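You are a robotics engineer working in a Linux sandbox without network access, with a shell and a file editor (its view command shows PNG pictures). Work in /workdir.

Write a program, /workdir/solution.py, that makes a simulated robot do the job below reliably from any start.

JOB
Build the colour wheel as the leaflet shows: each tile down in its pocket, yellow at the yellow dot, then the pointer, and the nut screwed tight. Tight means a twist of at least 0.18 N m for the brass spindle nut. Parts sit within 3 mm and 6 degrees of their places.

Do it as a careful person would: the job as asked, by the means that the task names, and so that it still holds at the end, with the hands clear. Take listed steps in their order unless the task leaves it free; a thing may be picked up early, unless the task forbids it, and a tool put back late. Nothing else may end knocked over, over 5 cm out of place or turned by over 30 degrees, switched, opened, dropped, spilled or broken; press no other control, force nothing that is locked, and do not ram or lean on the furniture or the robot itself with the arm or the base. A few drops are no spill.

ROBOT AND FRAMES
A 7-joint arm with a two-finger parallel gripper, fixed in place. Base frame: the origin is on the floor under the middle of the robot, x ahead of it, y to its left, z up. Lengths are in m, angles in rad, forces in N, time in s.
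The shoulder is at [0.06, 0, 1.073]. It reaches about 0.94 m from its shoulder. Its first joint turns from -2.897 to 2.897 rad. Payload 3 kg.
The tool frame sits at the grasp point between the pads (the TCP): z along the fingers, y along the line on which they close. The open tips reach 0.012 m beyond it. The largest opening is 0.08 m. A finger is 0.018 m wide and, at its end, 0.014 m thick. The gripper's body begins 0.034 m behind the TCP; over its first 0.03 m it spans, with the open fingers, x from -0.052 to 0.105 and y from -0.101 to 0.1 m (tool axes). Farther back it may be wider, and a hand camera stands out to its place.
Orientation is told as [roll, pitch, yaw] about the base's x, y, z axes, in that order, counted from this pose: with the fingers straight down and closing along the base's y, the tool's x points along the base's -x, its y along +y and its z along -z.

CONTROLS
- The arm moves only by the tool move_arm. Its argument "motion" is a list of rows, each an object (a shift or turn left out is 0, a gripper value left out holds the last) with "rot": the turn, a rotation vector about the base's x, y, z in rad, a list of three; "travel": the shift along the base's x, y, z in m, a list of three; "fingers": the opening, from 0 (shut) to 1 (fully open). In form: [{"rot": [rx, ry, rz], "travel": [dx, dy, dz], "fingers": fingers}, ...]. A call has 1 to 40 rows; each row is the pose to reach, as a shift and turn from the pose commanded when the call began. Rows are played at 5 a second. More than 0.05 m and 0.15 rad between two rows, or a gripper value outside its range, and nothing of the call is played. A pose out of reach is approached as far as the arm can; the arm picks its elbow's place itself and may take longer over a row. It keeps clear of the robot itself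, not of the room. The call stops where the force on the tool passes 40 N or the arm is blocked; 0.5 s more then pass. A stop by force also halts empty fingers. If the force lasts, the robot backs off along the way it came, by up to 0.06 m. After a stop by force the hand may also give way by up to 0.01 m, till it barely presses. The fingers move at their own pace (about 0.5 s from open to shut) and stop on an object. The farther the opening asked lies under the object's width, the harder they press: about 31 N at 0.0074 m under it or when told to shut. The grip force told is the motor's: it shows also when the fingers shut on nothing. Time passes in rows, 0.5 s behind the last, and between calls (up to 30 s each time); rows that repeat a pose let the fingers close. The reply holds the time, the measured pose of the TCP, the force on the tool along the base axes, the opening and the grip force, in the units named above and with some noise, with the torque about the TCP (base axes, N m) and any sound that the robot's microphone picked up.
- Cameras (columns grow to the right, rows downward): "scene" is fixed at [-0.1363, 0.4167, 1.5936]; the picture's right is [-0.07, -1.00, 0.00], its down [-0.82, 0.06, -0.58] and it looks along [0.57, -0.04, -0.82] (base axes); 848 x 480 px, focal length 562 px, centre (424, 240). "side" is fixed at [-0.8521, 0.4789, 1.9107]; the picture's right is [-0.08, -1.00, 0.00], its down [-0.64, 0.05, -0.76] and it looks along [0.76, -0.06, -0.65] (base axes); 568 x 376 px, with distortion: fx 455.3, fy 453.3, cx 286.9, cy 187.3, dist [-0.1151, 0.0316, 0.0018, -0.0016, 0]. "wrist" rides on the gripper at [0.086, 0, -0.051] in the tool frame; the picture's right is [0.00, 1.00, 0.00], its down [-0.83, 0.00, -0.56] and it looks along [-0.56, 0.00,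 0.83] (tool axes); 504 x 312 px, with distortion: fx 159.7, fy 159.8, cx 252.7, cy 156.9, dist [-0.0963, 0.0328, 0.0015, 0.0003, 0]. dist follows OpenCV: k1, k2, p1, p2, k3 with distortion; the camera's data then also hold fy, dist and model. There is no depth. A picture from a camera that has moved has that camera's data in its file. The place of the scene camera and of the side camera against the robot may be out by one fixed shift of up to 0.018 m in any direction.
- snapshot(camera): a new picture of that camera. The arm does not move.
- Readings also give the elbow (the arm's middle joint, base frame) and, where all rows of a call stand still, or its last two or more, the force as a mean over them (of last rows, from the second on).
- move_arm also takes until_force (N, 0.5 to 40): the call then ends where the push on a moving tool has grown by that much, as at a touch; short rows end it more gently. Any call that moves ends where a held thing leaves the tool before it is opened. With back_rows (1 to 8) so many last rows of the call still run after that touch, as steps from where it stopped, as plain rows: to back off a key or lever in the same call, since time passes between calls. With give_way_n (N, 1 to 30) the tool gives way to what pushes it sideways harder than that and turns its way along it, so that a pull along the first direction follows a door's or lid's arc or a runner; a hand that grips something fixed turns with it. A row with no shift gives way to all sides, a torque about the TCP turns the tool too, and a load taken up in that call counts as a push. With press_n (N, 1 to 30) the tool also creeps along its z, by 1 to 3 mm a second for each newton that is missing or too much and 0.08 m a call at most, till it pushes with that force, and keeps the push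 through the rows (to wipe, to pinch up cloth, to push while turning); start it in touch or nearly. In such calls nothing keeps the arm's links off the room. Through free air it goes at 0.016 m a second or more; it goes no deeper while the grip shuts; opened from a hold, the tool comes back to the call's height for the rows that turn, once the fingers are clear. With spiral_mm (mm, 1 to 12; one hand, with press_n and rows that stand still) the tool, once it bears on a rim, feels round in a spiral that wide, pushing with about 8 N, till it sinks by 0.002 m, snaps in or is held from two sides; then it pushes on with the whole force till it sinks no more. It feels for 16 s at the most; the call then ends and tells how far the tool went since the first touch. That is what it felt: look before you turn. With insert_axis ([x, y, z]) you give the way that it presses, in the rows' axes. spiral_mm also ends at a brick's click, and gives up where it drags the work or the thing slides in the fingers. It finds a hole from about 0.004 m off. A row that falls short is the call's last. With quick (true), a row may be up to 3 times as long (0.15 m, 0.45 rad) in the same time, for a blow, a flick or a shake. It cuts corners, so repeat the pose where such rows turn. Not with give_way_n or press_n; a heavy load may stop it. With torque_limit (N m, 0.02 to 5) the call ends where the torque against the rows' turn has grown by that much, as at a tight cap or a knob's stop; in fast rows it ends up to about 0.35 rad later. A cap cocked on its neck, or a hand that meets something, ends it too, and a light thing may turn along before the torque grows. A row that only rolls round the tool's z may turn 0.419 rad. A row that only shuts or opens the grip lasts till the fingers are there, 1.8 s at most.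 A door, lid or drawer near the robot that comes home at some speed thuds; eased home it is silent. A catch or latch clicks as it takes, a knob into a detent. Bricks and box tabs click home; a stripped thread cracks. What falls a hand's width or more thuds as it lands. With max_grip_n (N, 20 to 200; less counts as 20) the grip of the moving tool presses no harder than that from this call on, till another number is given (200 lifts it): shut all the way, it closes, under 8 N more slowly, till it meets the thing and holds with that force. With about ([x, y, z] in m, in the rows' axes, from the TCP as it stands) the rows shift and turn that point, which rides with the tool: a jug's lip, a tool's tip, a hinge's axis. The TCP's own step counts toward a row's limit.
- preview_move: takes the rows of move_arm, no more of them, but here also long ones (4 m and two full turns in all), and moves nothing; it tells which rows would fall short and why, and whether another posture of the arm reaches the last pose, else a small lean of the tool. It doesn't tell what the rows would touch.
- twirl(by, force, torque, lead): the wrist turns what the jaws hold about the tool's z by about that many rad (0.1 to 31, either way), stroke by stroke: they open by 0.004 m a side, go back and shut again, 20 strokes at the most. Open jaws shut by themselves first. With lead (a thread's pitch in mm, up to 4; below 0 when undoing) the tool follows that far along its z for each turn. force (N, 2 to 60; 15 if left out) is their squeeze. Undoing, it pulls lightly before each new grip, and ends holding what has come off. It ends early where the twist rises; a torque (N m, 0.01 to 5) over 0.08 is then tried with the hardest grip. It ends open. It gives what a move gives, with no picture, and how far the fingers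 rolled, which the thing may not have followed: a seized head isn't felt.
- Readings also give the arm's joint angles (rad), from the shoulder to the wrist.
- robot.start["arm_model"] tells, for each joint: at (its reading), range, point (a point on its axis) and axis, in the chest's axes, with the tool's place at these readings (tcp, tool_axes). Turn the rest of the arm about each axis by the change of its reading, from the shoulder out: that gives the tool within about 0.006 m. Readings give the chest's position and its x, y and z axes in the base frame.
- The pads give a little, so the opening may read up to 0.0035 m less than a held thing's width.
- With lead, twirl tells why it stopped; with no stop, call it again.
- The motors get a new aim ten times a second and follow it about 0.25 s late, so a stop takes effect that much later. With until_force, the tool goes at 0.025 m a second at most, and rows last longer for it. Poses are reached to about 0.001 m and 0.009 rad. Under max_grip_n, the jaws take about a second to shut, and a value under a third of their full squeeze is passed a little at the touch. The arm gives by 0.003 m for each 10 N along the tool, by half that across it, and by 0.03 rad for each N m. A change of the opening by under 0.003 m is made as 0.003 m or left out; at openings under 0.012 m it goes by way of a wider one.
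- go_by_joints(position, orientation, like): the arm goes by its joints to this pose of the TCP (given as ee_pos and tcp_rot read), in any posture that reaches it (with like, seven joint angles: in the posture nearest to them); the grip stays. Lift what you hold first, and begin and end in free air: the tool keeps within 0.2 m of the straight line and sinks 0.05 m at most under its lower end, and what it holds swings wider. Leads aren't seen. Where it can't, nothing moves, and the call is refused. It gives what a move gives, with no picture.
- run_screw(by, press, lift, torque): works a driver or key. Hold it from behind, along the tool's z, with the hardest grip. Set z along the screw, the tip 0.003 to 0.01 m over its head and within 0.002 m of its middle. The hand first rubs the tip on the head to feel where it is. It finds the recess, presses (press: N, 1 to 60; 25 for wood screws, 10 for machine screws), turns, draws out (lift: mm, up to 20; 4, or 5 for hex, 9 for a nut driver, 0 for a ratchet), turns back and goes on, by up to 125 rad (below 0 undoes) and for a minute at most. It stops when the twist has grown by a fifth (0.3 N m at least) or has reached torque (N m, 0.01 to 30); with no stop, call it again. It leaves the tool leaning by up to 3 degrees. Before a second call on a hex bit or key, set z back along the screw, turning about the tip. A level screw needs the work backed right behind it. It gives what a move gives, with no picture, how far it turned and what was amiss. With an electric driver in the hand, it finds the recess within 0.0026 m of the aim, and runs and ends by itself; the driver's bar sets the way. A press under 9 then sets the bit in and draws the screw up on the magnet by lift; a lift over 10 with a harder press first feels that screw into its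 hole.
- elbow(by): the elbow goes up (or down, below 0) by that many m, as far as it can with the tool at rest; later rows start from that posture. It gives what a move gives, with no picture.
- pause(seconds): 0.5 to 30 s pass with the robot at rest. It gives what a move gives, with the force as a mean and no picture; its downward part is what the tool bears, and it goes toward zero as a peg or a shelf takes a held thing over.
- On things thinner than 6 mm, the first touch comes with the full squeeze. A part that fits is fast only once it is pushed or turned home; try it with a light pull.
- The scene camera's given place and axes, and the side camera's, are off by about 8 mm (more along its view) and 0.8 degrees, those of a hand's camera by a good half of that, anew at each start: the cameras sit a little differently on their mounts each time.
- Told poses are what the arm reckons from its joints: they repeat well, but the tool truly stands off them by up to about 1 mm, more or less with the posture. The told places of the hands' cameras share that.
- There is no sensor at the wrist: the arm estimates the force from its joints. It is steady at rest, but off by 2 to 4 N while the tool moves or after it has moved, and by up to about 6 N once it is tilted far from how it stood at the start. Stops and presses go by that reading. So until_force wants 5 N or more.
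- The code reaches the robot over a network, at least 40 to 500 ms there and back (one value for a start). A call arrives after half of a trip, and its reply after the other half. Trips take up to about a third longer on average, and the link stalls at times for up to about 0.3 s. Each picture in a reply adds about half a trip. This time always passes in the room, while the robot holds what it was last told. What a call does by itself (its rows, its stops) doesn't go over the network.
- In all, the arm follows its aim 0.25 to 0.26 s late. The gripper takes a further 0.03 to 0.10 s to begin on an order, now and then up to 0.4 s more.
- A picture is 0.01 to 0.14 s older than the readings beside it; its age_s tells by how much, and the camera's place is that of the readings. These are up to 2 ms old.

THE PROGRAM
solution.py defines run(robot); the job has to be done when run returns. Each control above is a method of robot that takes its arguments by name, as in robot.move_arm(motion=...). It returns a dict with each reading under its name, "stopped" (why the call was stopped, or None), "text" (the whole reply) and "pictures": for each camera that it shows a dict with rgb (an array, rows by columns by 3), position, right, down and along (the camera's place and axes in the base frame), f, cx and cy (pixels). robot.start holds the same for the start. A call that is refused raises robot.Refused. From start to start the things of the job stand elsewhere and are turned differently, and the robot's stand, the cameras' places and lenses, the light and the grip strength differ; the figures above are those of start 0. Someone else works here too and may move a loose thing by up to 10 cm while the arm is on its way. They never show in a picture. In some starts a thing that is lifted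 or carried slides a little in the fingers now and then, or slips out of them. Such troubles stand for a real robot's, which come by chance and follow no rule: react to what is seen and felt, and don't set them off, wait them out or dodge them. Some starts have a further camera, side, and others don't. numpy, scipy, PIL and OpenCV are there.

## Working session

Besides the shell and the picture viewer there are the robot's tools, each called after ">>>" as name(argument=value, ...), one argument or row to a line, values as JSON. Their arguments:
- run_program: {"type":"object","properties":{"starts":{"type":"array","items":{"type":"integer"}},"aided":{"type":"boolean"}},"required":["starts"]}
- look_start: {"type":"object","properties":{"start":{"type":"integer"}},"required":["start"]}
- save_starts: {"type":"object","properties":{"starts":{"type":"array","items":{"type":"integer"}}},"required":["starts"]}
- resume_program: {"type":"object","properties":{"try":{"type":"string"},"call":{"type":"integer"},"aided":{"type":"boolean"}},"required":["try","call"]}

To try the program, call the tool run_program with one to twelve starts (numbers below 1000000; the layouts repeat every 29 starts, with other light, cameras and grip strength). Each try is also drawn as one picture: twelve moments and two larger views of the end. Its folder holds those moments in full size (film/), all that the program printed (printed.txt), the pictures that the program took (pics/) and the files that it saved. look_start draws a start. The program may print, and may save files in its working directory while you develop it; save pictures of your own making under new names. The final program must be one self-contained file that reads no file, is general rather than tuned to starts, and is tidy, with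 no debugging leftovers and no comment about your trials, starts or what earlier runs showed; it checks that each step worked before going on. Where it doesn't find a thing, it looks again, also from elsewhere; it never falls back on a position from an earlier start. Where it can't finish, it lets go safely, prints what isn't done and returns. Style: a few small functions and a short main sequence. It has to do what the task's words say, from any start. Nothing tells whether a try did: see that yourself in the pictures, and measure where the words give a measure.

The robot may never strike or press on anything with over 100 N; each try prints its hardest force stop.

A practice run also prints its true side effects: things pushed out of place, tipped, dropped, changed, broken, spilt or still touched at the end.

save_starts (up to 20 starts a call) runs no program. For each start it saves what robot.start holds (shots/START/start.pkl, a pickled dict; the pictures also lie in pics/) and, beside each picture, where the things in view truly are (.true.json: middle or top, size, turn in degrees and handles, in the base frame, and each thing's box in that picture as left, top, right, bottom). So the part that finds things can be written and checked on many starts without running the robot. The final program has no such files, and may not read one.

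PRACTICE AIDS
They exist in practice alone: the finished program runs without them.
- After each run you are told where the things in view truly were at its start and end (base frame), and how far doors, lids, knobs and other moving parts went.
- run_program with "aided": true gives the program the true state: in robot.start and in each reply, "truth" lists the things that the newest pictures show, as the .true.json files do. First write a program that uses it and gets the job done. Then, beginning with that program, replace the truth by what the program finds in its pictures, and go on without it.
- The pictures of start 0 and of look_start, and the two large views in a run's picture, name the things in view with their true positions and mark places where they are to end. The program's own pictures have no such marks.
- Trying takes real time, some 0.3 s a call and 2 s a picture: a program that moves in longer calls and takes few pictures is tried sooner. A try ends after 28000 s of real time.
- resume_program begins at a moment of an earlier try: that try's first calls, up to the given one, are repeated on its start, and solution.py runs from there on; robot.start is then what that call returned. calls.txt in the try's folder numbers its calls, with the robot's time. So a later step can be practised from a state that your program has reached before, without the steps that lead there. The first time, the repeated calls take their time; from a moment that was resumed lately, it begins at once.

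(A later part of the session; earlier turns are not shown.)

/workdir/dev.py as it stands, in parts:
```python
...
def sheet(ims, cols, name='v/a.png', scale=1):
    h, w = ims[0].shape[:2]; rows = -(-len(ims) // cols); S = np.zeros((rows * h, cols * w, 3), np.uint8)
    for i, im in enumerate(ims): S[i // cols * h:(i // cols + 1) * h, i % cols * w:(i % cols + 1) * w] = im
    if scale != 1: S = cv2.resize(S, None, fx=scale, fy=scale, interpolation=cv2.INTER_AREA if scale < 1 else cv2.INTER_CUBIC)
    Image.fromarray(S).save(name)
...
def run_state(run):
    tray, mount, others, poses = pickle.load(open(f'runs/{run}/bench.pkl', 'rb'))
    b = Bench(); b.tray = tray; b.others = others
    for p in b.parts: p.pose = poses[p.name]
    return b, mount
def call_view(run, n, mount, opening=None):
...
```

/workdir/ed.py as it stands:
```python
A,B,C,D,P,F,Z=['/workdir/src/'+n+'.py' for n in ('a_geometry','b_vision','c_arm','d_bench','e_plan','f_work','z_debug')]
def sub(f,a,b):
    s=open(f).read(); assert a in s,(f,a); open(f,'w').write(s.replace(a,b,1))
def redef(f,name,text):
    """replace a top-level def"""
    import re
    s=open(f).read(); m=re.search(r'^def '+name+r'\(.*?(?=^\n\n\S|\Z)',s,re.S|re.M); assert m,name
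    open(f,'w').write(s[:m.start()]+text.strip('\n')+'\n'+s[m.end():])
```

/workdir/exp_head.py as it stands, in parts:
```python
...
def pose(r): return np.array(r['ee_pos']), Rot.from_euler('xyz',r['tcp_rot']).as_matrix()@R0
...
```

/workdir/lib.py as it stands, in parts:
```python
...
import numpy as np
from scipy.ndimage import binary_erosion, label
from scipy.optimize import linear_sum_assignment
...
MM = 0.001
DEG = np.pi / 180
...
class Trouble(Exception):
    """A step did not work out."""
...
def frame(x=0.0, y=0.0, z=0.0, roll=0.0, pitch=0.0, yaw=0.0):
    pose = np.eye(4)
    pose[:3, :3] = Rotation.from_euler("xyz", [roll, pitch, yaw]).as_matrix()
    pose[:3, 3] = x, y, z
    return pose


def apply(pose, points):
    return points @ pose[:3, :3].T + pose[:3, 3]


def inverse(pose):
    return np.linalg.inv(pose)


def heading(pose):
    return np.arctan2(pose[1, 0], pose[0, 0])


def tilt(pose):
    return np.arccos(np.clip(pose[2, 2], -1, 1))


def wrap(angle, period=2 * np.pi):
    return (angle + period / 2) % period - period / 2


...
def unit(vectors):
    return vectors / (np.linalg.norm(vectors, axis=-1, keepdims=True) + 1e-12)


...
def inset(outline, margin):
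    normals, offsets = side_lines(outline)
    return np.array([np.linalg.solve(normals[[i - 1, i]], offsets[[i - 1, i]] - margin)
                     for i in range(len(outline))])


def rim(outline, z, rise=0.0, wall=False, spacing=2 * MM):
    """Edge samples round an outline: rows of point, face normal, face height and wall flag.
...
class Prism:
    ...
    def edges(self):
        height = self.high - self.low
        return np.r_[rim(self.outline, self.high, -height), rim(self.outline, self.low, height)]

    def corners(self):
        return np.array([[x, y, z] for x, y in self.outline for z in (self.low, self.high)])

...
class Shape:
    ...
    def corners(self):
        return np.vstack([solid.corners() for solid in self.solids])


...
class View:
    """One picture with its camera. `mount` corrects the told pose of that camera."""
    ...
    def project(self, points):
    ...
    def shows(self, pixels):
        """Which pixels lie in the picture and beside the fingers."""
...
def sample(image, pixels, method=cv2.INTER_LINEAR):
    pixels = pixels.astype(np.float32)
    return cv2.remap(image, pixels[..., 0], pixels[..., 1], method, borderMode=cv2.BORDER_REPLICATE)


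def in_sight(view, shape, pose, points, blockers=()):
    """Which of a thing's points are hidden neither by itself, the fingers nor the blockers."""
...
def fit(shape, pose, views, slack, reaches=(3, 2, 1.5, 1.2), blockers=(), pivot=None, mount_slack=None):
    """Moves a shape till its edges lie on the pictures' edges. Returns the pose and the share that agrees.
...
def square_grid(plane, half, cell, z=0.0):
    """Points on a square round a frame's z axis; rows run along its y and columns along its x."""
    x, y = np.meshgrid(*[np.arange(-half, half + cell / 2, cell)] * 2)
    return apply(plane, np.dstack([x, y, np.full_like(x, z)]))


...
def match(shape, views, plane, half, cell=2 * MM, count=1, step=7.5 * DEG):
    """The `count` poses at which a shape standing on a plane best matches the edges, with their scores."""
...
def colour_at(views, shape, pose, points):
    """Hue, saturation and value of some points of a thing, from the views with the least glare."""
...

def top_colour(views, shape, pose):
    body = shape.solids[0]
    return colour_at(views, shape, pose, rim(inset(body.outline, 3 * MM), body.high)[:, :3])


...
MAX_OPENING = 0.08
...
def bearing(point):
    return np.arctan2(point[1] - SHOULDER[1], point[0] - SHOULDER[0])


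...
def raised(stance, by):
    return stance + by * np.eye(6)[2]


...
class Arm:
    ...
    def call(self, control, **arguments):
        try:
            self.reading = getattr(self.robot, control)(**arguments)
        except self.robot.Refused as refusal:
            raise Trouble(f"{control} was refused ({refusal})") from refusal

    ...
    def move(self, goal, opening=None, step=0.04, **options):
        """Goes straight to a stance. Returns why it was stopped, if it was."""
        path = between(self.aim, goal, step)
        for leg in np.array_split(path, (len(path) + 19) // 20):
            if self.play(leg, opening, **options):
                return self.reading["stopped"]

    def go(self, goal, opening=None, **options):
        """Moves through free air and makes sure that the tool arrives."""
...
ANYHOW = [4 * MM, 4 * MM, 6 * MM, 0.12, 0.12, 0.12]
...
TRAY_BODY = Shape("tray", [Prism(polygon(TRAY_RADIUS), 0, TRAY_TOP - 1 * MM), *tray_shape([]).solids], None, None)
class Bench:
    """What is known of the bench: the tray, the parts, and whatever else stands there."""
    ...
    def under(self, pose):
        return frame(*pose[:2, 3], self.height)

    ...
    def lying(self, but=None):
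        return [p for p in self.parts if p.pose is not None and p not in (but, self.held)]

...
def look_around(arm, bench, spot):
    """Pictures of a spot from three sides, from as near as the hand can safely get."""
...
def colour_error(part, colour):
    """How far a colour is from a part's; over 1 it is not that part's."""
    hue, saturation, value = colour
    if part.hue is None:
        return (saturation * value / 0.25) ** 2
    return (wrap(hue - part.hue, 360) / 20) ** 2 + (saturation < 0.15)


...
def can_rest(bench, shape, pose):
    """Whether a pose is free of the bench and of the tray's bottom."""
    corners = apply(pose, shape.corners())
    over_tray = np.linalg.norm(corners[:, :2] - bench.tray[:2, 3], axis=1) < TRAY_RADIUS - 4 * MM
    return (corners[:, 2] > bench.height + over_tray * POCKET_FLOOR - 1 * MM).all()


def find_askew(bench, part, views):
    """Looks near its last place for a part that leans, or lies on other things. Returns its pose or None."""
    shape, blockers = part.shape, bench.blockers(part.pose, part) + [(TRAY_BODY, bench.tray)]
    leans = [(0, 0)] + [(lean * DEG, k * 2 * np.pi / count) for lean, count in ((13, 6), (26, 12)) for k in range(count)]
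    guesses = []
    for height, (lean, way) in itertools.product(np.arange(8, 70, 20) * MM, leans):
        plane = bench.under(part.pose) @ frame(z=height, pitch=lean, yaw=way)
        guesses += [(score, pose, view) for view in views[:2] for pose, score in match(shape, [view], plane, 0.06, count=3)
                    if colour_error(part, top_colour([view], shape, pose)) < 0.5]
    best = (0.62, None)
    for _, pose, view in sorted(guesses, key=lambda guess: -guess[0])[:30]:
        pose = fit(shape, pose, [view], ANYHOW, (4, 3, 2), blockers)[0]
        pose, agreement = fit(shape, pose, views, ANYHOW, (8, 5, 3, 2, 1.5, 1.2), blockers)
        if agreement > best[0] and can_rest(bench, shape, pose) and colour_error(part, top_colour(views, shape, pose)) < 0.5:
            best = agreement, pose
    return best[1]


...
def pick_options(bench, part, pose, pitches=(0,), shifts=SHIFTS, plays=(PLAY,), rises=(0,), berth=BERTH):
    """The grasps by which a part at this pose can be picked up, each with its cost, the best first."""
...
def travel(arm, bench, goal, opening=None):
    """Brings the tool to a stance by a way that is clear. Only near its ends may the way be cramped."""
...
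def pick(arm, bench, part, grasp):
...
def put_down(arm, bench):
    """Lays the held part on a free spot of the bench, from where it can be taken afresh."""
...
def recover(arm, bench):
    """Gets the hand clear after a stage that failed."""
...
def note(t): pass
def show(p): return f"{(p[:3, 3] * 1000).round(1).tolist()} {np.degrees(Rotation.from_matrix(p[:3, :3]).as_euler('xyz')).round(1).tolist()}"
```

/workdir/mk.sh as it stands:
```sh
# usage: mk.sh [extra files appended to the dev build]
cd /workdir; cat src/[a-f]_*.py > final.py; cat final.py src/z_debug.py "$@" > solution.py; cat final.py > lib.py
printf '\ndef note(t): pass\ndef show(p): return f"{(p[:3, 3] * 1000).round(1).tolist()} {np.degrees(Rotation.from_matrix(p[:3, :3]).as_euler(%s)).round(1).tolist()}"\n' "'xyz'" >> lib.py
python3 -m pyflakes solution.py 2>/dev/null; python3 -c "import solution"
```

View /workdir/v/a.png

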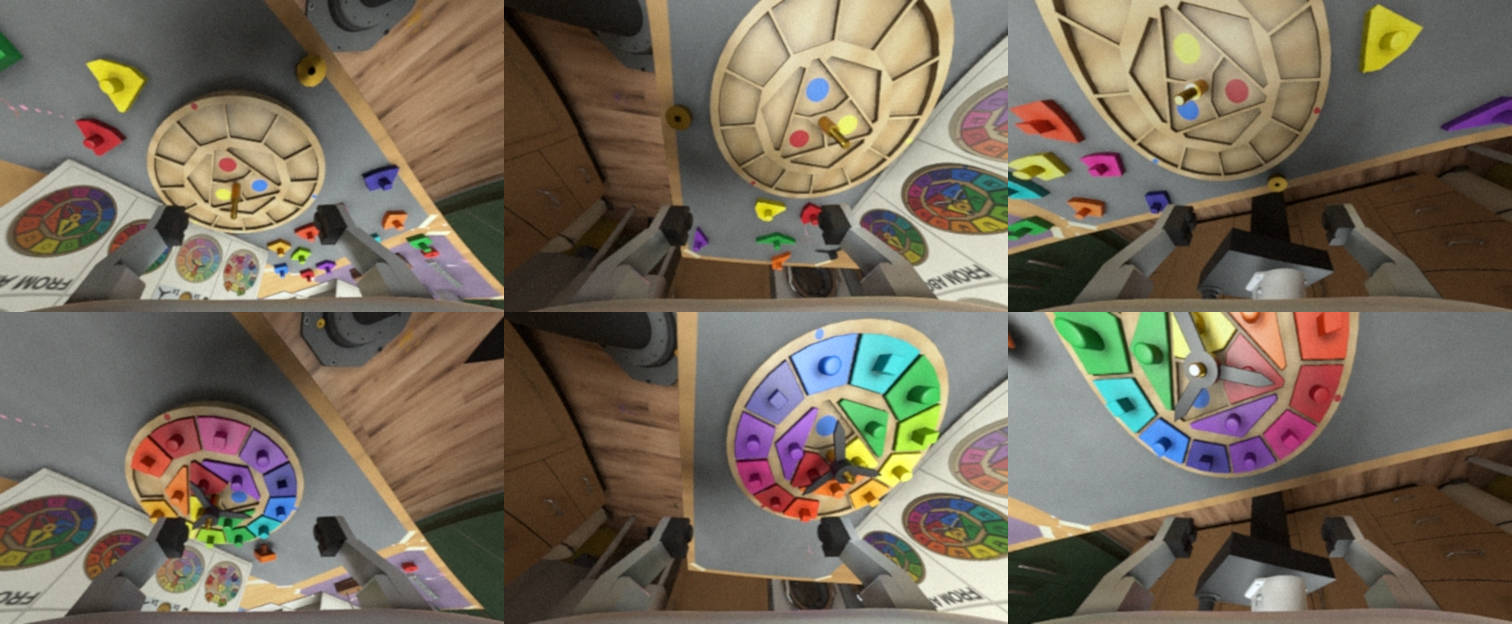

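```bash
cd /workdir; cat > src/y_exp.py <<'EOF'


# ---- development: drop experiment
def inject(spy):
    rng = np.random.default_rng(int(abs(spy.start['pictures']['scene']['position'][0]) * 1e6))
    def exp(arm, bench, last):
        data = []
        base = bearing(bench.tray[:, 3])
        angles = heading(bench.tray) * 0 + np.linspace(-1.75, 1.75, 9)
        angles = np.r_[angles[::2], angles[1::2], angles[::2] + 0.2, angles[1::2] + 0.2]
        for i, part in enumerate([p for p in bench.parts if p.step < 4][::-1]):
            try:
                grasp = None
                for _ in range(2):
                    try:
                        options = pick_options(bench, part, part.pose, shifts=(0,))
                        if not options: break
                        grasp = options[0][1]; pick(arm, bench, part, grasp); break
                    except Trouble: recover(arm, bench); grasp = None
                if grasp is None or bench.held is None: continue
                H = (0.040, 0.061)[i % 2]; r = rng.uniform(0.112, 0.150); a = angles[i]
                way = np.array([np.cos(a), np.sin(a)])
                start = arm.aim.copy(); start[:2] = bench.tray[:2, 3] + way * (r + 0.06); start[2] = bench.height + 0.088
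                start[5] = bearing(start) + np.clip(arm.aim[5] - bearing(arm.aim), -1.4, 3.0)
                travel(arm, bench, start); arm.go(raised(start, bench.height + H + 0.027 - start[2]))
                rows = [{"travel": [*(-way * 0.03 * k), 0]} for k in (1, 2, 3)]
                for row in rows[1:]: row["fingers"] = (arm.opening + 0.007) / MAX_OPENING
                arm.call("move_arm", motion=rows); arm.aim = arm.aim + np.r_[-way * 0.09, 0, 0, 0, 0]
                note(f"DROP {part.name} H={H} r={r:.3f} at {show(inverse(bench.tray) @ arm.tool @ bench.grip)}")
                part.pose, part.lost, bench.held = frame(*(bench.tray[:2, 3] + way * r), bench.height), True, None
                arm.move(raised(arm.aim, bench.height + 0.125 - arm.aim[2]), step=0.02)
                views = look_around(arm, bench, part.pose[:, 3])
                data.append(dict(part=part.name, H=H, r=r, tray=bench.tray, poses={p.name: (p.pose, p.lost, p.seated) for p in bench.parts},
                                 views=[dict(rgb=v.rgb, focus=v.focus, centre=v.centre, lens=v.lens, told=v.told, tool=v.tool, opening=v.opening) for v in views]))
                _pickle.dump(data, open("drops.pkl", "wb"))
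            except Trouble as t:
                recover(arm, bench)
                if bench.held is not None: put_down(arm, bench)
        raise Trouble("experiment over")
    globals()['build'] = exp
EOF
sh mk.sh src/y_exp.py
```

```text
(no output)
```

>>> run_program(
  starts=[27,28],
)

```text
start 27: the program ran to its end; ended at 755 s after 355 calls; force stops 3, the hardest at 40 N; side effects: none; picture: runs/021_start27/film.png
truly, at the start (base frame, m): yellow ring tile middle [0.222, 0.539, 0.754], turned 126.0 degrees; amber ring tile middle [0.365, 0.578, 0.754], turned -36.0 degrees; orange ring tile middle [0.149, 0.459, 0.754], turned -12.0 degrees; vermilion ring tile middle [0.32, 0.524, 0.754], turned -38.0 degrees; red ring tile middle [0.248, 0.666, 0.754], turned -48.0 degrees; magenta ring tile middle [0.282, 0.464, 0.754], turned -69.0 degrees; violet ring tile middle [0.23, 0.808, 0.754], turned -120.0 degrees; indigo ring tile middle [0.213, 0.405, 0.754], turned -154.0 degrees; blue ring tile middle [0.298, 0.743, 0.754], turned 117.0 degrees; teal ring tile middle [0.131, 0.683, 0.754], turned 1.0 degrees; green ring tile middle [0.064, 0.586, 0.754], turned -169.0 degrees; lime ring tile middle [0.269, 0.584, 0.754], turned -44.0 degrees; yellow kite tile middle [0.558, 0.236, 0.754], turned -35.0 degrees; orange triangle tile middle [0.667, 0.141, 0.754], turned -54.0 degrees; red kite tile middle [0.627, 0.287, 0.754], turned -41.0 degrees; violet triangle tile middle [0.6, 0.03, 0.754], turned 147.0 degrees
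truly, at the end (base frame, m): yellow ring tile middle [0.68, 0.228, 0.754], turned 81.0 degrees; amber ring tile middle [0.483, 0.203, 0.754], turned -77.0 degrees; orange ring tile middle [0.381, 0.565, 0.754], turned -29.0 degrees; vermilion ring tile middle [0.412, 0.517, 0.754], turned -43.0 degrees; red ring tile middle [0.572, 0.276, 0.759], turned -93.0 degrees; magenta ring tile middle [0.28, 0.468, 0.754], turned -68.0 degrees; violet ring tile middle [0.23, 0.808, 0.754], turned -120.0 degrees; indigo ring tile middle [0.591, 0.372, 0.754], turned 172.0 degrees; blue ring tile middle [0.397, 0.212, 0.754], turned 92.0 degrees; teal ring tile middle [0.526, 0.263, 0.754], turned 136.0 degrees; green ring tile middle [0.546, 0.329, 0.783], turned 134.0 degrees; lime ring tile middle [0.315, 0.641, 0.754], turned -45.0 degrees; yellow kite tile middle [0.562, 0.23, 0.754], turned -36.0 degrees; orange triangle tile middle [0.524, 0.215, 0.758], turned -39.0 degrees; red kite tile middle [0.624, 0.253, 0.754], turned -45.0 degrees; violet triangle tile middle [0.38, 0.509, 0.754], turned -179.0 degrees
Stopping: experiment over
Not done: yellow kite tile, red kite tile, blue kite tile, orange triangle tile, violet triangle tile, green triangle tile, yellow ring tile, red ring tile, blue ring tile, orange ring tile, violet ring tile, green ring tile, amber ring tile, vermilion ring tile, magenta ring tile, indigo ring tile, teal ring tile, lime ring tile, pointer, nut

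start 28: the program ran to its end; ended at 738 s after 375 calls; force stops 1, the hardest at 40 N; side effects: kit carton leaflet was pushed out of place; picture: runs/021_start28/film.png
truly, at the start (base frame, m): yellow ring tile middle [0.291, 0.508, 0.754], turned -34.0 degrees; amber ring tile middle [0.493, 0.524, 0.754], turned -58.0 degrees; orange ring tile middle [0.268, 0.445, 0.754], turned -41.0 degrees; vermilion ring tile middle [0.444, 0.475, 0.754], turned -50.0 degrees; red ring tile middle [0.382, 0.731, 0.754], turned 8.0 degrees; magenta ring tile middle [0.374, 0.403, 0.754], turned -51.0 degrees; violet ring tile middle [0.298, 0.678, 0.754], turned 118.0 degrees; indigo ring tile middle [0.322, 0.368, 0.754], turned -56.0 degrees; blue ring tile middle [0.481, 0.699, 0.754], turned 128.0 degrees; teal ring tile middle [0.241, 0.614, 0.754], turned -29.0 degrees; green ring tile middle [0.189, 0.49, 0.754], turned 179.0 degrees; lime ring tile middle [0.443, 0.613, 0.754], turned 164.0 degrees; yellow kite tile middle [0.67, 0.183, 0.754], turned -63.0 degrees; orange triangle tile middle [0.781, 0.082, 0.754], turned -33.0 degrees; red kite tile middle [0.724, 0.256, 0.754], turned 138.0 degrees; violet triangle tile middle [0.665, -0.024, 0.754], turned 173.0 degrees
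truly, at the end (base frame, m): yellow ring tile middle [0.708, 0.334, 0.754], turned -113.0 degrees; amber ring tile middle [0.557, 0.182, 0.761], turned -87.0 degrees; orange ring tile middle [0.588, 0.501, 0.754], turned -62.0 degrees; vermilion ring tile middle [0.52, 0.47, 0.77], turned -37.0 degrees; red ring tile middle [0.382, 0.731, 0.754], turned 8.0 degrees; magenta ring tile middle [0.637, 0.443, 0.754], turned -59.0 degrees; violet ring tile middle [0.693, 0.384, 0.753], turned 164.0 degrees; indigo ring tile middle [0.744, 0.194, 0.754], turned -95.0 degrees; blue ring tile middle [0.481, 0.699, 0.754], turned 128.0 degrees; teal ring tile middle [0.614, 0.197, 0.753], turned -48.0 degrees; green ring tile middle [0.688, 0.238, 0.754], turned 103.0 degrees; lime ring tile middle [0.532, 0.189, 0.761], turned 125.0 degrees; yellow kite tile middle [0.53, 0.498, 0.766], turned -17.0 degrees; orange triangle tile middle [0.587, 0.156, 0.755], turned -79.0 degrees; red kite tile middle [0.674, 0.439, 0.762], turned 120.0 degrees; violet triangle tile middle [0.483, 0.492, 0.754], turned -136.0 degrees
Stopping: experiment over
Not done: yellow kite tile, red kite tile, blue kite tile, orange triangle tile, violet triangle tile, green triangle tile, yellow ring tile, red ring tile, blue ring tile, orange ring tile, violet ring tile, green ring tile, amber ring tile, vermilion ring tile, magenta ring tile, indigo ring tile, teal ring tile, lime ring tile, pointer, nut
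```

```bash
cd /workdir; grep -h -E "^DROP|STOP|TROUBLE" runs/021_start2[78]/log.txt | sed -E 's/ q=\[[^]]*\]//; s/; the commanded.*//' | grep -v "^DROP" | cut -c1-200
cat >> dev.py <<'EOF'

def drops(run):
    b,m=run_state(run); out=[]
    for d in pickle.load(open(f'runs/{run}/drops.pkl','rb')):
        vs=[]
        for e in d['views']:
            t=e['told']; vs.append(View(dict(rgb=e['rgb'],f=e['focus'][0],fy=e['focus'][1],cx=e['centre'][0],cy=e['centre'][1],dist=e['lens'],right=t[:3,0],down=t[:3,1],along=t[:3,2],position=t[:3,3]),m,e['tool'],e['opening']))
        d['views']=vs; out.append(d)
    return out
EOF
cat > t59.py <<'EOF'
from dev import *
ims=[]
for run in sys.argv[1:]:
    for d in sorted(drops(run),key=lambda d:d['H']):
        p=d['poses'][d['part']][0]
        v=d['views'][1]; g=square_grid(frame(*p[:3,3],yaw=np.arctan2(*(d['tray'][:2,3]-p[:2,3])[::-1])),0.125,0.001,0.012)
        im=sample(v.rgb,v.project(g))[::-1].copy()
        cv2.putText(im,f"{run[-2:]} H{d['H']*1000:.0f} r{d['r']*1000:.0f} "+' '.join(d['part'].split()[:2]),(2,14),0,0.45,(255,255,255),1); ims.append(im)
sheet(ims,7)
EOF
rm -f v/a.png; python3 t59.py 021_start27 021_start28
```

```text
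TROUBLE the lime ring tile has moved
TROUBLE the lime ring tile has moved
TROUBLE there is no clear way for the arm
#107 move_arm 13 {'until_force': 8} t=228.7 p=[0.279, 0.4682, 0.765] r=[-0.002, -0.001, 0.388] F=[-1.3, 0.1, -0.6] Tz=-0.03 w=0.0112 STOP stopped in row 13: the force on the tool changed by as much as
#180 move_arm 1  t=386.2 p=[0.4899, 0.5663, 0.8196] r=[0.005, -0.007, 0.213] F=[-0.3, -0.1, -0.3] Tz=-0.13 w=0.0129 STOP stopped in row 1: the force on the tool passed its limit at 40 N (the readings 
TROUBLE the arm did not get there (stopped in row 1: the force on the tool passed its limit at 40 N (the readings are from after the stop)
#187 move_arm 13 {'until_force': 8} t=398.2 p=[0.3804, 0.5655, 0.7654] r=[0.007, -0.002, 0.352] F=[-0.9, 0.3, -0.4] Tz=0.01 w=0.0129 STOP stopped in row 13: the force on the tool changed by as much as
#237 move_arm 11  t=513.0 p=[0.5681, 0.4266, 0.8261] r=[0.007, 0.002, -0.691] F=[-1.0, 0.6, -1.3] Tz=-0.03 w=0.0125 STOP stopped in row 11: the force on the tool passed its limit at 40 N (the readings
TROUBLE the arm did not get there (stopped in row 11: the force on the tool passed its limit at 40 N (the readings are from after the stop)
#259 move_arm 2  t=558.1 p=[0.5271, 0.5306, 0.8491] r=[0.002, 0.004, 1.43] F=[0.0, 1.3, 0.0] Tz=-0.03 w=0.0129 STOP stopped in row 2: the force on the tool passed its limit at 40 N (the readings are f
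TROUBLE the arm did not get there (stopped in row 2: the force on the tool passed its limit at 40 N (the readings are from after the stop)
TROUBLE there is no clear way for the arm
TROUBLE the yellow kite tile has moved
#353 move_arm 1 {'until_force': 8} t=752.0 p=[0.5592, 0.223, 0.7842] r=[0.0, 0.005, 1.461] F=[0.0, 1.1, 0.5] Tz=0.09 w=0.0369 STOP stopped in row 1: the force on the tool changed by as much as was ask
TROUBLE the hand met something on its way down to the yellow kite tile
TROUBLE experiment over
#92 move_arm 1  t=161.1 p=[0.7327, 0.3322, 0.8134] r=[0.0, 0.0, 0.091] F=[0.8, 0.0, -0.1] Tz=0.1 w=0.0115 STOP stopped in row 1: the force on the tool passed its limit at 40 N (the readings are from a
TROUBLE the arm did not get there (stopped in row 1: the force on the tool passed its limit at 40 N (the readings are from after the stop)
TROUBLE experiment over
```

View /workdir/v/a.png

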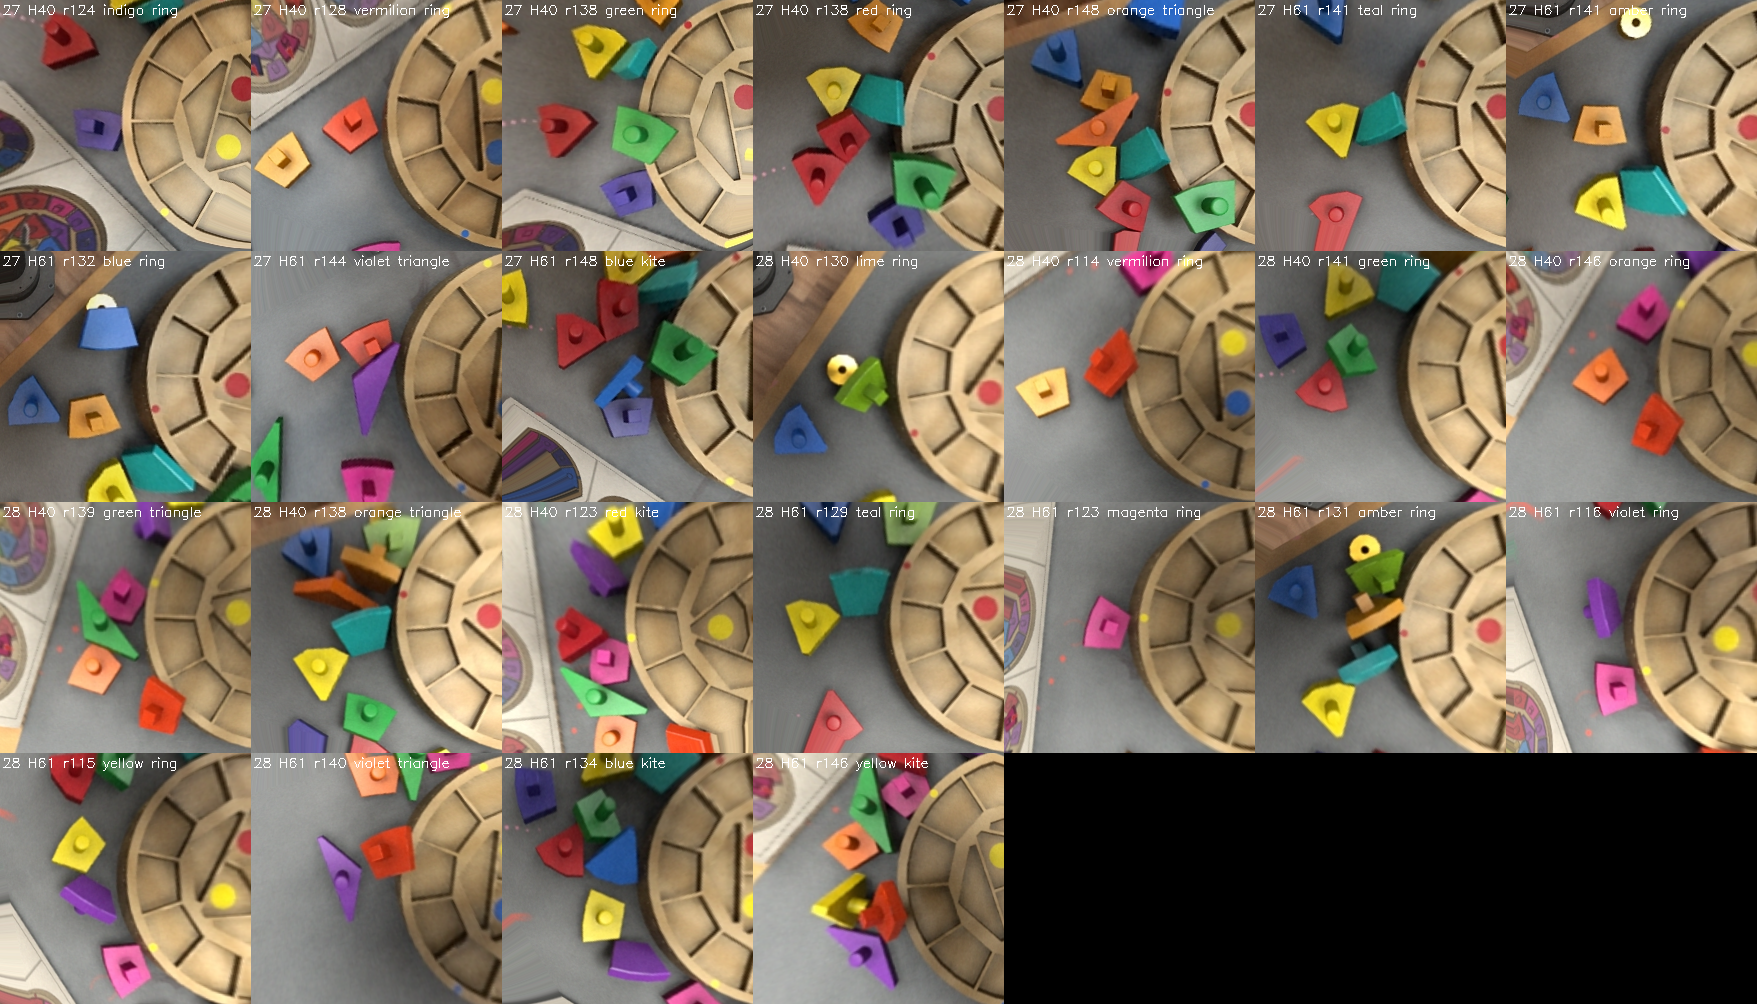

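View /workdir/runs/021_start27/film.png

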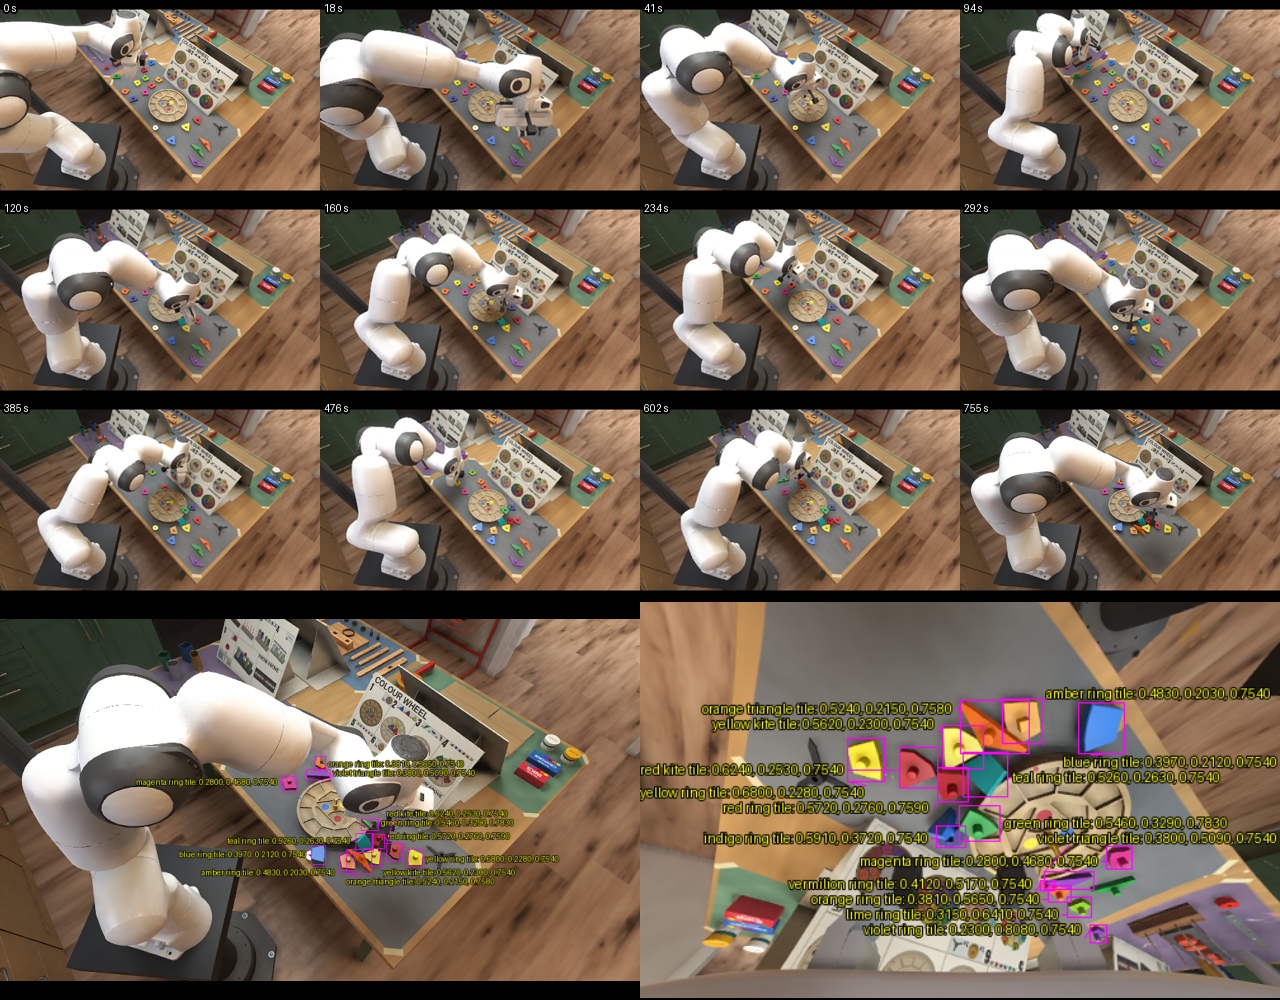

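```bash
cd /workdir; cat > e2.py <<'EOF'
from ed import *
redef(B,'top_colour','''
def body_colour(views, shape, pose):
    body = shape.solids[0]
    faces = [rim(inset(body.outline, 3 * MM), z)[:, :3] for z in (body.low, body.high)]
    return colour_at(views, shape, pose, np.vstack(faces))


def silhouette(view, solid, pose):
    return cv2.convexHull(view.project(apply(pose, solid.corners())).round().astype(np.int32))
''')
for f in (D,F):
    s=open(f).read(); open(f,'w').write(s.replace('top_colour','body_colour'))
redef(D,'find_askew','''
def colour_spots(bench, part, views, count=3, cell=4 * MM):
    """The places near a part's last one where all views show its colour, and known parts do not explain it."""
    grid = np.array([square_grid(bench.under(part.pose), 0.18, cell, z) for z in np.arange(12, 70, 6) * MM])
    total, weight = 0, 0.5
    for view in views:
        hue, saturation, value = cv2.split(cv2.cvtColor(view.rgb.astype(np.float32) / 255, cv2.COLOR_RGB2HSV))
        alike = np.exp(-(wrap(hue - (part.hue or 0), 360) / 13) ** 2) * np.clip((saturation - 0.3) / 0.4, 0, 1)
        if part.hue is None:
            alike = np.clip((0.3 - value) / 0.15, 0, 1) * (saturation < 0.3)
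        known = np.ones_like(alike)
        for other in bench.lying(part):
            if other.hue and part.hue and abs(wrap(other.hue - part.hue, 360)) < 25:
                for solid in other.shape.solids:
                    cv2.fillConvexPoly(known, silhouette(view, solid, other.pose), 0.2)
        pixels = view.project(grid)
        shown = view.shows(pixels)
        total += shown * np.array([sample(alike * cv2.erode(known, None), p) for p in pixels])
        weight += shown
    score, spots = gaussian_filter((total / weight) ** 2, (0.5, 2.5, 2.5), mode="nearest"), []
    for _ in range(count):
        spots.append(grid.reshape(-1, 3)[score.argmax()])
        score[np.linalg.norm(grid[..., :2] - spots[-1][:2], axis=-1) < 35 * MM] = 0
    return spots


def askew_guesses(shape, view, spot):
    """Poses near a spot, leaning any way and either side up, at which a shape matches a picture, with their scores."""
    body = shape.solids[0]
    for lean in np.arange(0, 106, 15) * DEG:
        for way in np.linspace(0, 2 * np.pi, 1 + int(23 * np.sin(lean)), endpoint=False):
            plane = frame(*spot, pitch=lean, yaw=way) @ frame(z=-shape.key[0, 2])
            if unit(view.eye - spot) @ plane[:3, 2] > 0.35:
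                pose, score = match(shape, [view], plane, 24 * MM)[0]
                yield from ((score, p, view) for p in (pose, pose @ frame(z=body.low + body.high, roll=np.pi)))


def find_askew(bench, part, views):
    """Looks near its last place for a part that leans, is overturned or lies on other things. Returns its pose or None."""
    shape, blockers, best = part.shape, bench.blockers(part.pose, part) + [(TRAY_BODY, bench.tray)], (0.62, None)
    for spot in colour_spots(bench, part, views):
        guesses = [guess for view in views for guess in askew_guesses(shape, view, spot)]
        for _, pose, view in sorted(guesses, key=lambda guess: -guess[0])[:24]:
            pose = fit(shape, pose, [view], ANYHOW, (4, 3, 2), blockers)[0]
            pose, agreement = fit(shape, pose, views, ANYHOW, (8, 5, 3, 2, 1.5, 1.2), blockers)
            if (agreement > best[0] and can_rest(bench, shape, pose) and colour_error(part, body_colour(views, shape, pose)) < 0.5
                    and all(np.linalg.norm(other.pose[:3, 3] - pose[:3, 3]) > 8 * MM for other in bench.lying(part))):
                best = agreement, pose
        if best[0] > 0.75:
            break
    return best[1]
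''')
sub(A,"import binary_erosion, label","import binary_erosion, gaussian_filter, label")
EOF
python3 e2.py; sh mk.sh
cat > cases.py <<'EOF'
from dev import *
def cases():
    """(label, bench, part, views)"""
    out=[]
    for run in ('021_start27','021_start28'):
        for d in drops(run):
            b,m=run_state(run); b.tray=d['tray']; b.height=b.tray[2,3]
            for p in b.parts: p.pose,p.lost,p.seated=d['poses'][p.name]
            part=[p for p in b.parts if p.name==d['part']][0]
            for p in b.parts:
                if p.lost and p is not part: p.pose=None
            out.append((run[-2:]+' '+' '.join(part.name.split()[:2]),b,part,d['views']))
    for run in ('020_start24','020_start25'):
        L=open(f'runs/{run}/log.txt').read().split('\n'); S=pickle.load(open(f'runs/{run}/states.pkl','rb'))
        for i,l in enumerate(L):
            if l.startswith('DROP'):
                n=[int(x.split()[1]) for x in L[i:] if x.startswith('STATE')][0]; s=S[n]
                b=Bench(); vars(b).update(s['bench']); b.parts=[p for p in b.parts if p.name in s['parts']]
                for p in b.parts: vars(p).update(s['parts'][p.name])
                part=[p for p in b.parts if p.name==s['part']][0]
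                ns=[int(x.split()[0][1:]) for x in L[i:] if 'snap wrist' in x][:3]
                out.append((run[-2:]+' '+' '.join(part.name.split()[:2]),b,part,[call_view(run,k,s['mount']) for k in ns]))
    return out
def wire(v,shape,pose,half=45,up=2,centre=None):
    c=v.project(apply(pose,np.array([0,0,0.012])) if centre is None else centre); M=np.array([[up,0,up*(half-c[0])],[0,up,up*(half-c[1])]])
    im=cv2.warpAffine(v.rgb,M,(2*half*up,2*half*up),flags=cv2.INTER_CUBIC)
    if centre is None:
        pts=shape.edges[:,:3]; pts=pts[in_sight(v,shape,pose,pts)]
        for p in v.project(apply(pose,pts)): cv2.circle(im,tuple(map(int,(M@np.r_[p,1]).round())),1,(255,255,255),-1)
    return im
EOF
cat > t60.py <<'EOF'
from cases import *
import lib
C=cases(); k,n=int(sys.argv[1]),int(sys.argv[2]); only=list(map(int,sys.argv[3:]))
res=pickle.load(open(f'askew{k}.pkl','rb')) if only and os.path.exists(f'askew{k}.pkl') else {}
for i,(label,b,part,views) in enumerate(C):
    if i%n!=k or only and i not in only: continue
    t=time.process_time(); pose=find_askew(b,part,views)
    ag=pose is not None and fit(part.shape,pose,views,ANYHOW,(1.2,),b.blockers(part.pose,part)+[(TRAY_BODY,b.tray)])[1]
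    sp=colour_spots(b,part,views)
    print(i,label,None if pose is None else f"tilt {tilt(pose)/DEG:.0f} z {(pose[2,3]-b.height)*1e3:.0f} ag {ag:.2f} spots {[int(np.linalg.norm(s-apply(pose,np.array([0,0,0.01])))*1e3) for s in sp]}",f"{time.process_time()-t:.0f}s",flush=True)
    res[i]=(pose,sp); pickle.dump(res,open(f'askew{k}.pkl','wb'))
EOF
export OMP_NUM_THREADS=1 OPENBLAS_NUM_THREADS=1; (timeout 560 python3 t60.py 0 2 > o1.txt 2>&1 &  timeout 560 python3 t60.py 1 2 > o2.txt 2>&1; wait); cat o1.txt o2.txt | sort -n
```

```text
0 27 teal ring tilt 133 z 23 ag 0.81 spots [5, 31, 59] 24s
1 27 indigo ring tilt 1 z -2 ag 0.69 spots [4, 69, 57] 43s
2 27 vermilion ring tilt 1 z -1 ag 0.91 spots [3, 199, 103] 13s
3 27 amber ring tilt 1 z -2 ag 0.96 spots [3, 185, 226] 16s
4 27 green ring tilt 1 z 27 ag 0.75 spots [2, 45, 44] 13s
5 27 blue ring tilt 1 z 13 ag 0.74 spots [5, 167, 34] 38s
6 27 red ring tilt 20 z 6 ag 0.83 spots [3, 152, 190] 14s
7 27 violet triangle tilt 11 z 10 ag 0.66 spots [5, 42, 30] 67s
8 27 orange triangle tilt 22 z 5 ag 0.91 spots [2, 213, 36] 22s
9 27 blue kite None 46s
10 28 lime ring tilt 31 z 10 ag 0.89 spots [7, 31, 39] 16s
11 28 teal ring tilt 133 z 24 ag 0.76 spots [4, 33, 37] 13s
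12 28 magenta ring tilt 0 z -1 ag 0.90 spots [8, 35, 36] 14s
13 28 vermilion ring tilt 42 z 20 ag 0.88 spots [4, 164, 173] 15s
14 28 amber ring None 35s
15 28 green ring tilt 24 z 7 ag 0.86 spots [3, 62, 35] 14s
16 28 violet ring tilt 132 z 24 ag 0.80 spots [6, 33, 37] 43s
17 28 orange ring tilt 1 z -0 ag 0.96 spots [2, 275, 78] 16s
18 28 yellow ring tilt 1 z -1 ag 0.92 spots [3, 145, 34] 13s
19 28 green triangle tilt 2 z 12 ag 0.87 spots [215, 3, 183] 42s
20 28 violet triangle tilt 3 z -0 ag 0.75 spots [218, 5, 32] 41s
21 28 orange triangle None 61s
22 28 blue kite tilt 131 z 24 ag 0.81 spots [6, 196, 257] 17s
23 28 red kite tilt 20 z 7 ag 0.89 spots [4, 178, 185] 12s
24 28 yellow kite None 46s
25 24 blue kite tilt 127 z 24 ag 0.79 spots [6, 33, 157] 15s
26 24 yellow kite tilt 1 z -0 ag 0.93 spots [2, 181, 44] 16s
27 24 red kite tilt 0 z -0 ag 0.83 spots [2, 186, 118] 15s
28 24 green triangle tilt 0 z 29 ag 0.87 spots [4, 39, 33] 21s
29 24 orange triangle tilt 1 z -0 ag 0.97 spots [3, 252, 33] 19s
30 24 orange ring tilt 9 z 32 ag 0.85 spots [8, 214, 187] 14s
31 24 yellow ring tilt 140 z 26 ag 0.95 spots [3, 35, 59] 15s
32 24 green ring tilt 136 z 25 ag 0.80 spots [9, 34, 40] 15s
33 24 red ring tilt 17 z 7 ag 0.72 spots [5, 202, 169] 38s
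34 25 blue kite None 43s
35 25 violet triangle tilt 2 z -1 ag 0.76 spots [4, 34, 38] 20s
36 25 green triangle tilt 1 z -0 ag 0.97 spots [3, 35, 50] 21s
37 25 orange ring None 39s
38 25 yellow ring tilt 1 z -0 ag 0.92 spots [3, 33, 36] 13s
40 25 magenta ring tilt 26 z 34 ag 0.85 spots [5, 33, 36] 12s
42 25 teal ring tilt 1 z 0 ag 0.94 spots [2, 33, 36] 12s
44 25 nut None 7s
```

```bash
cd /workdir; cat > t61.py <<'EOF'
from cases import *
C=cases(); res={}
for k in (0,1): res.update(pickle.load(open(f'askew{k}.pkl','rb')))
ims=[]
for i in map(int,sys.argv[1:]):
    label,b,part,views=C[i]; pose,sp=res[i]
    for v in views:
        im=wire(v,part.shape,pose,half=33,up=3,centre=sp[0] if pose is None else None); cv2.putText(im,f"{i} {label}",(2,12),0,0.45,(255,255,255),1); ims.append(im)
sheet(ims,9)
EOF
rm -f v/a.png; python3 t61.py 0 1 5 7 9 14 21 24 37 31 32 33 11 16 22
```

```text
(no output)
```

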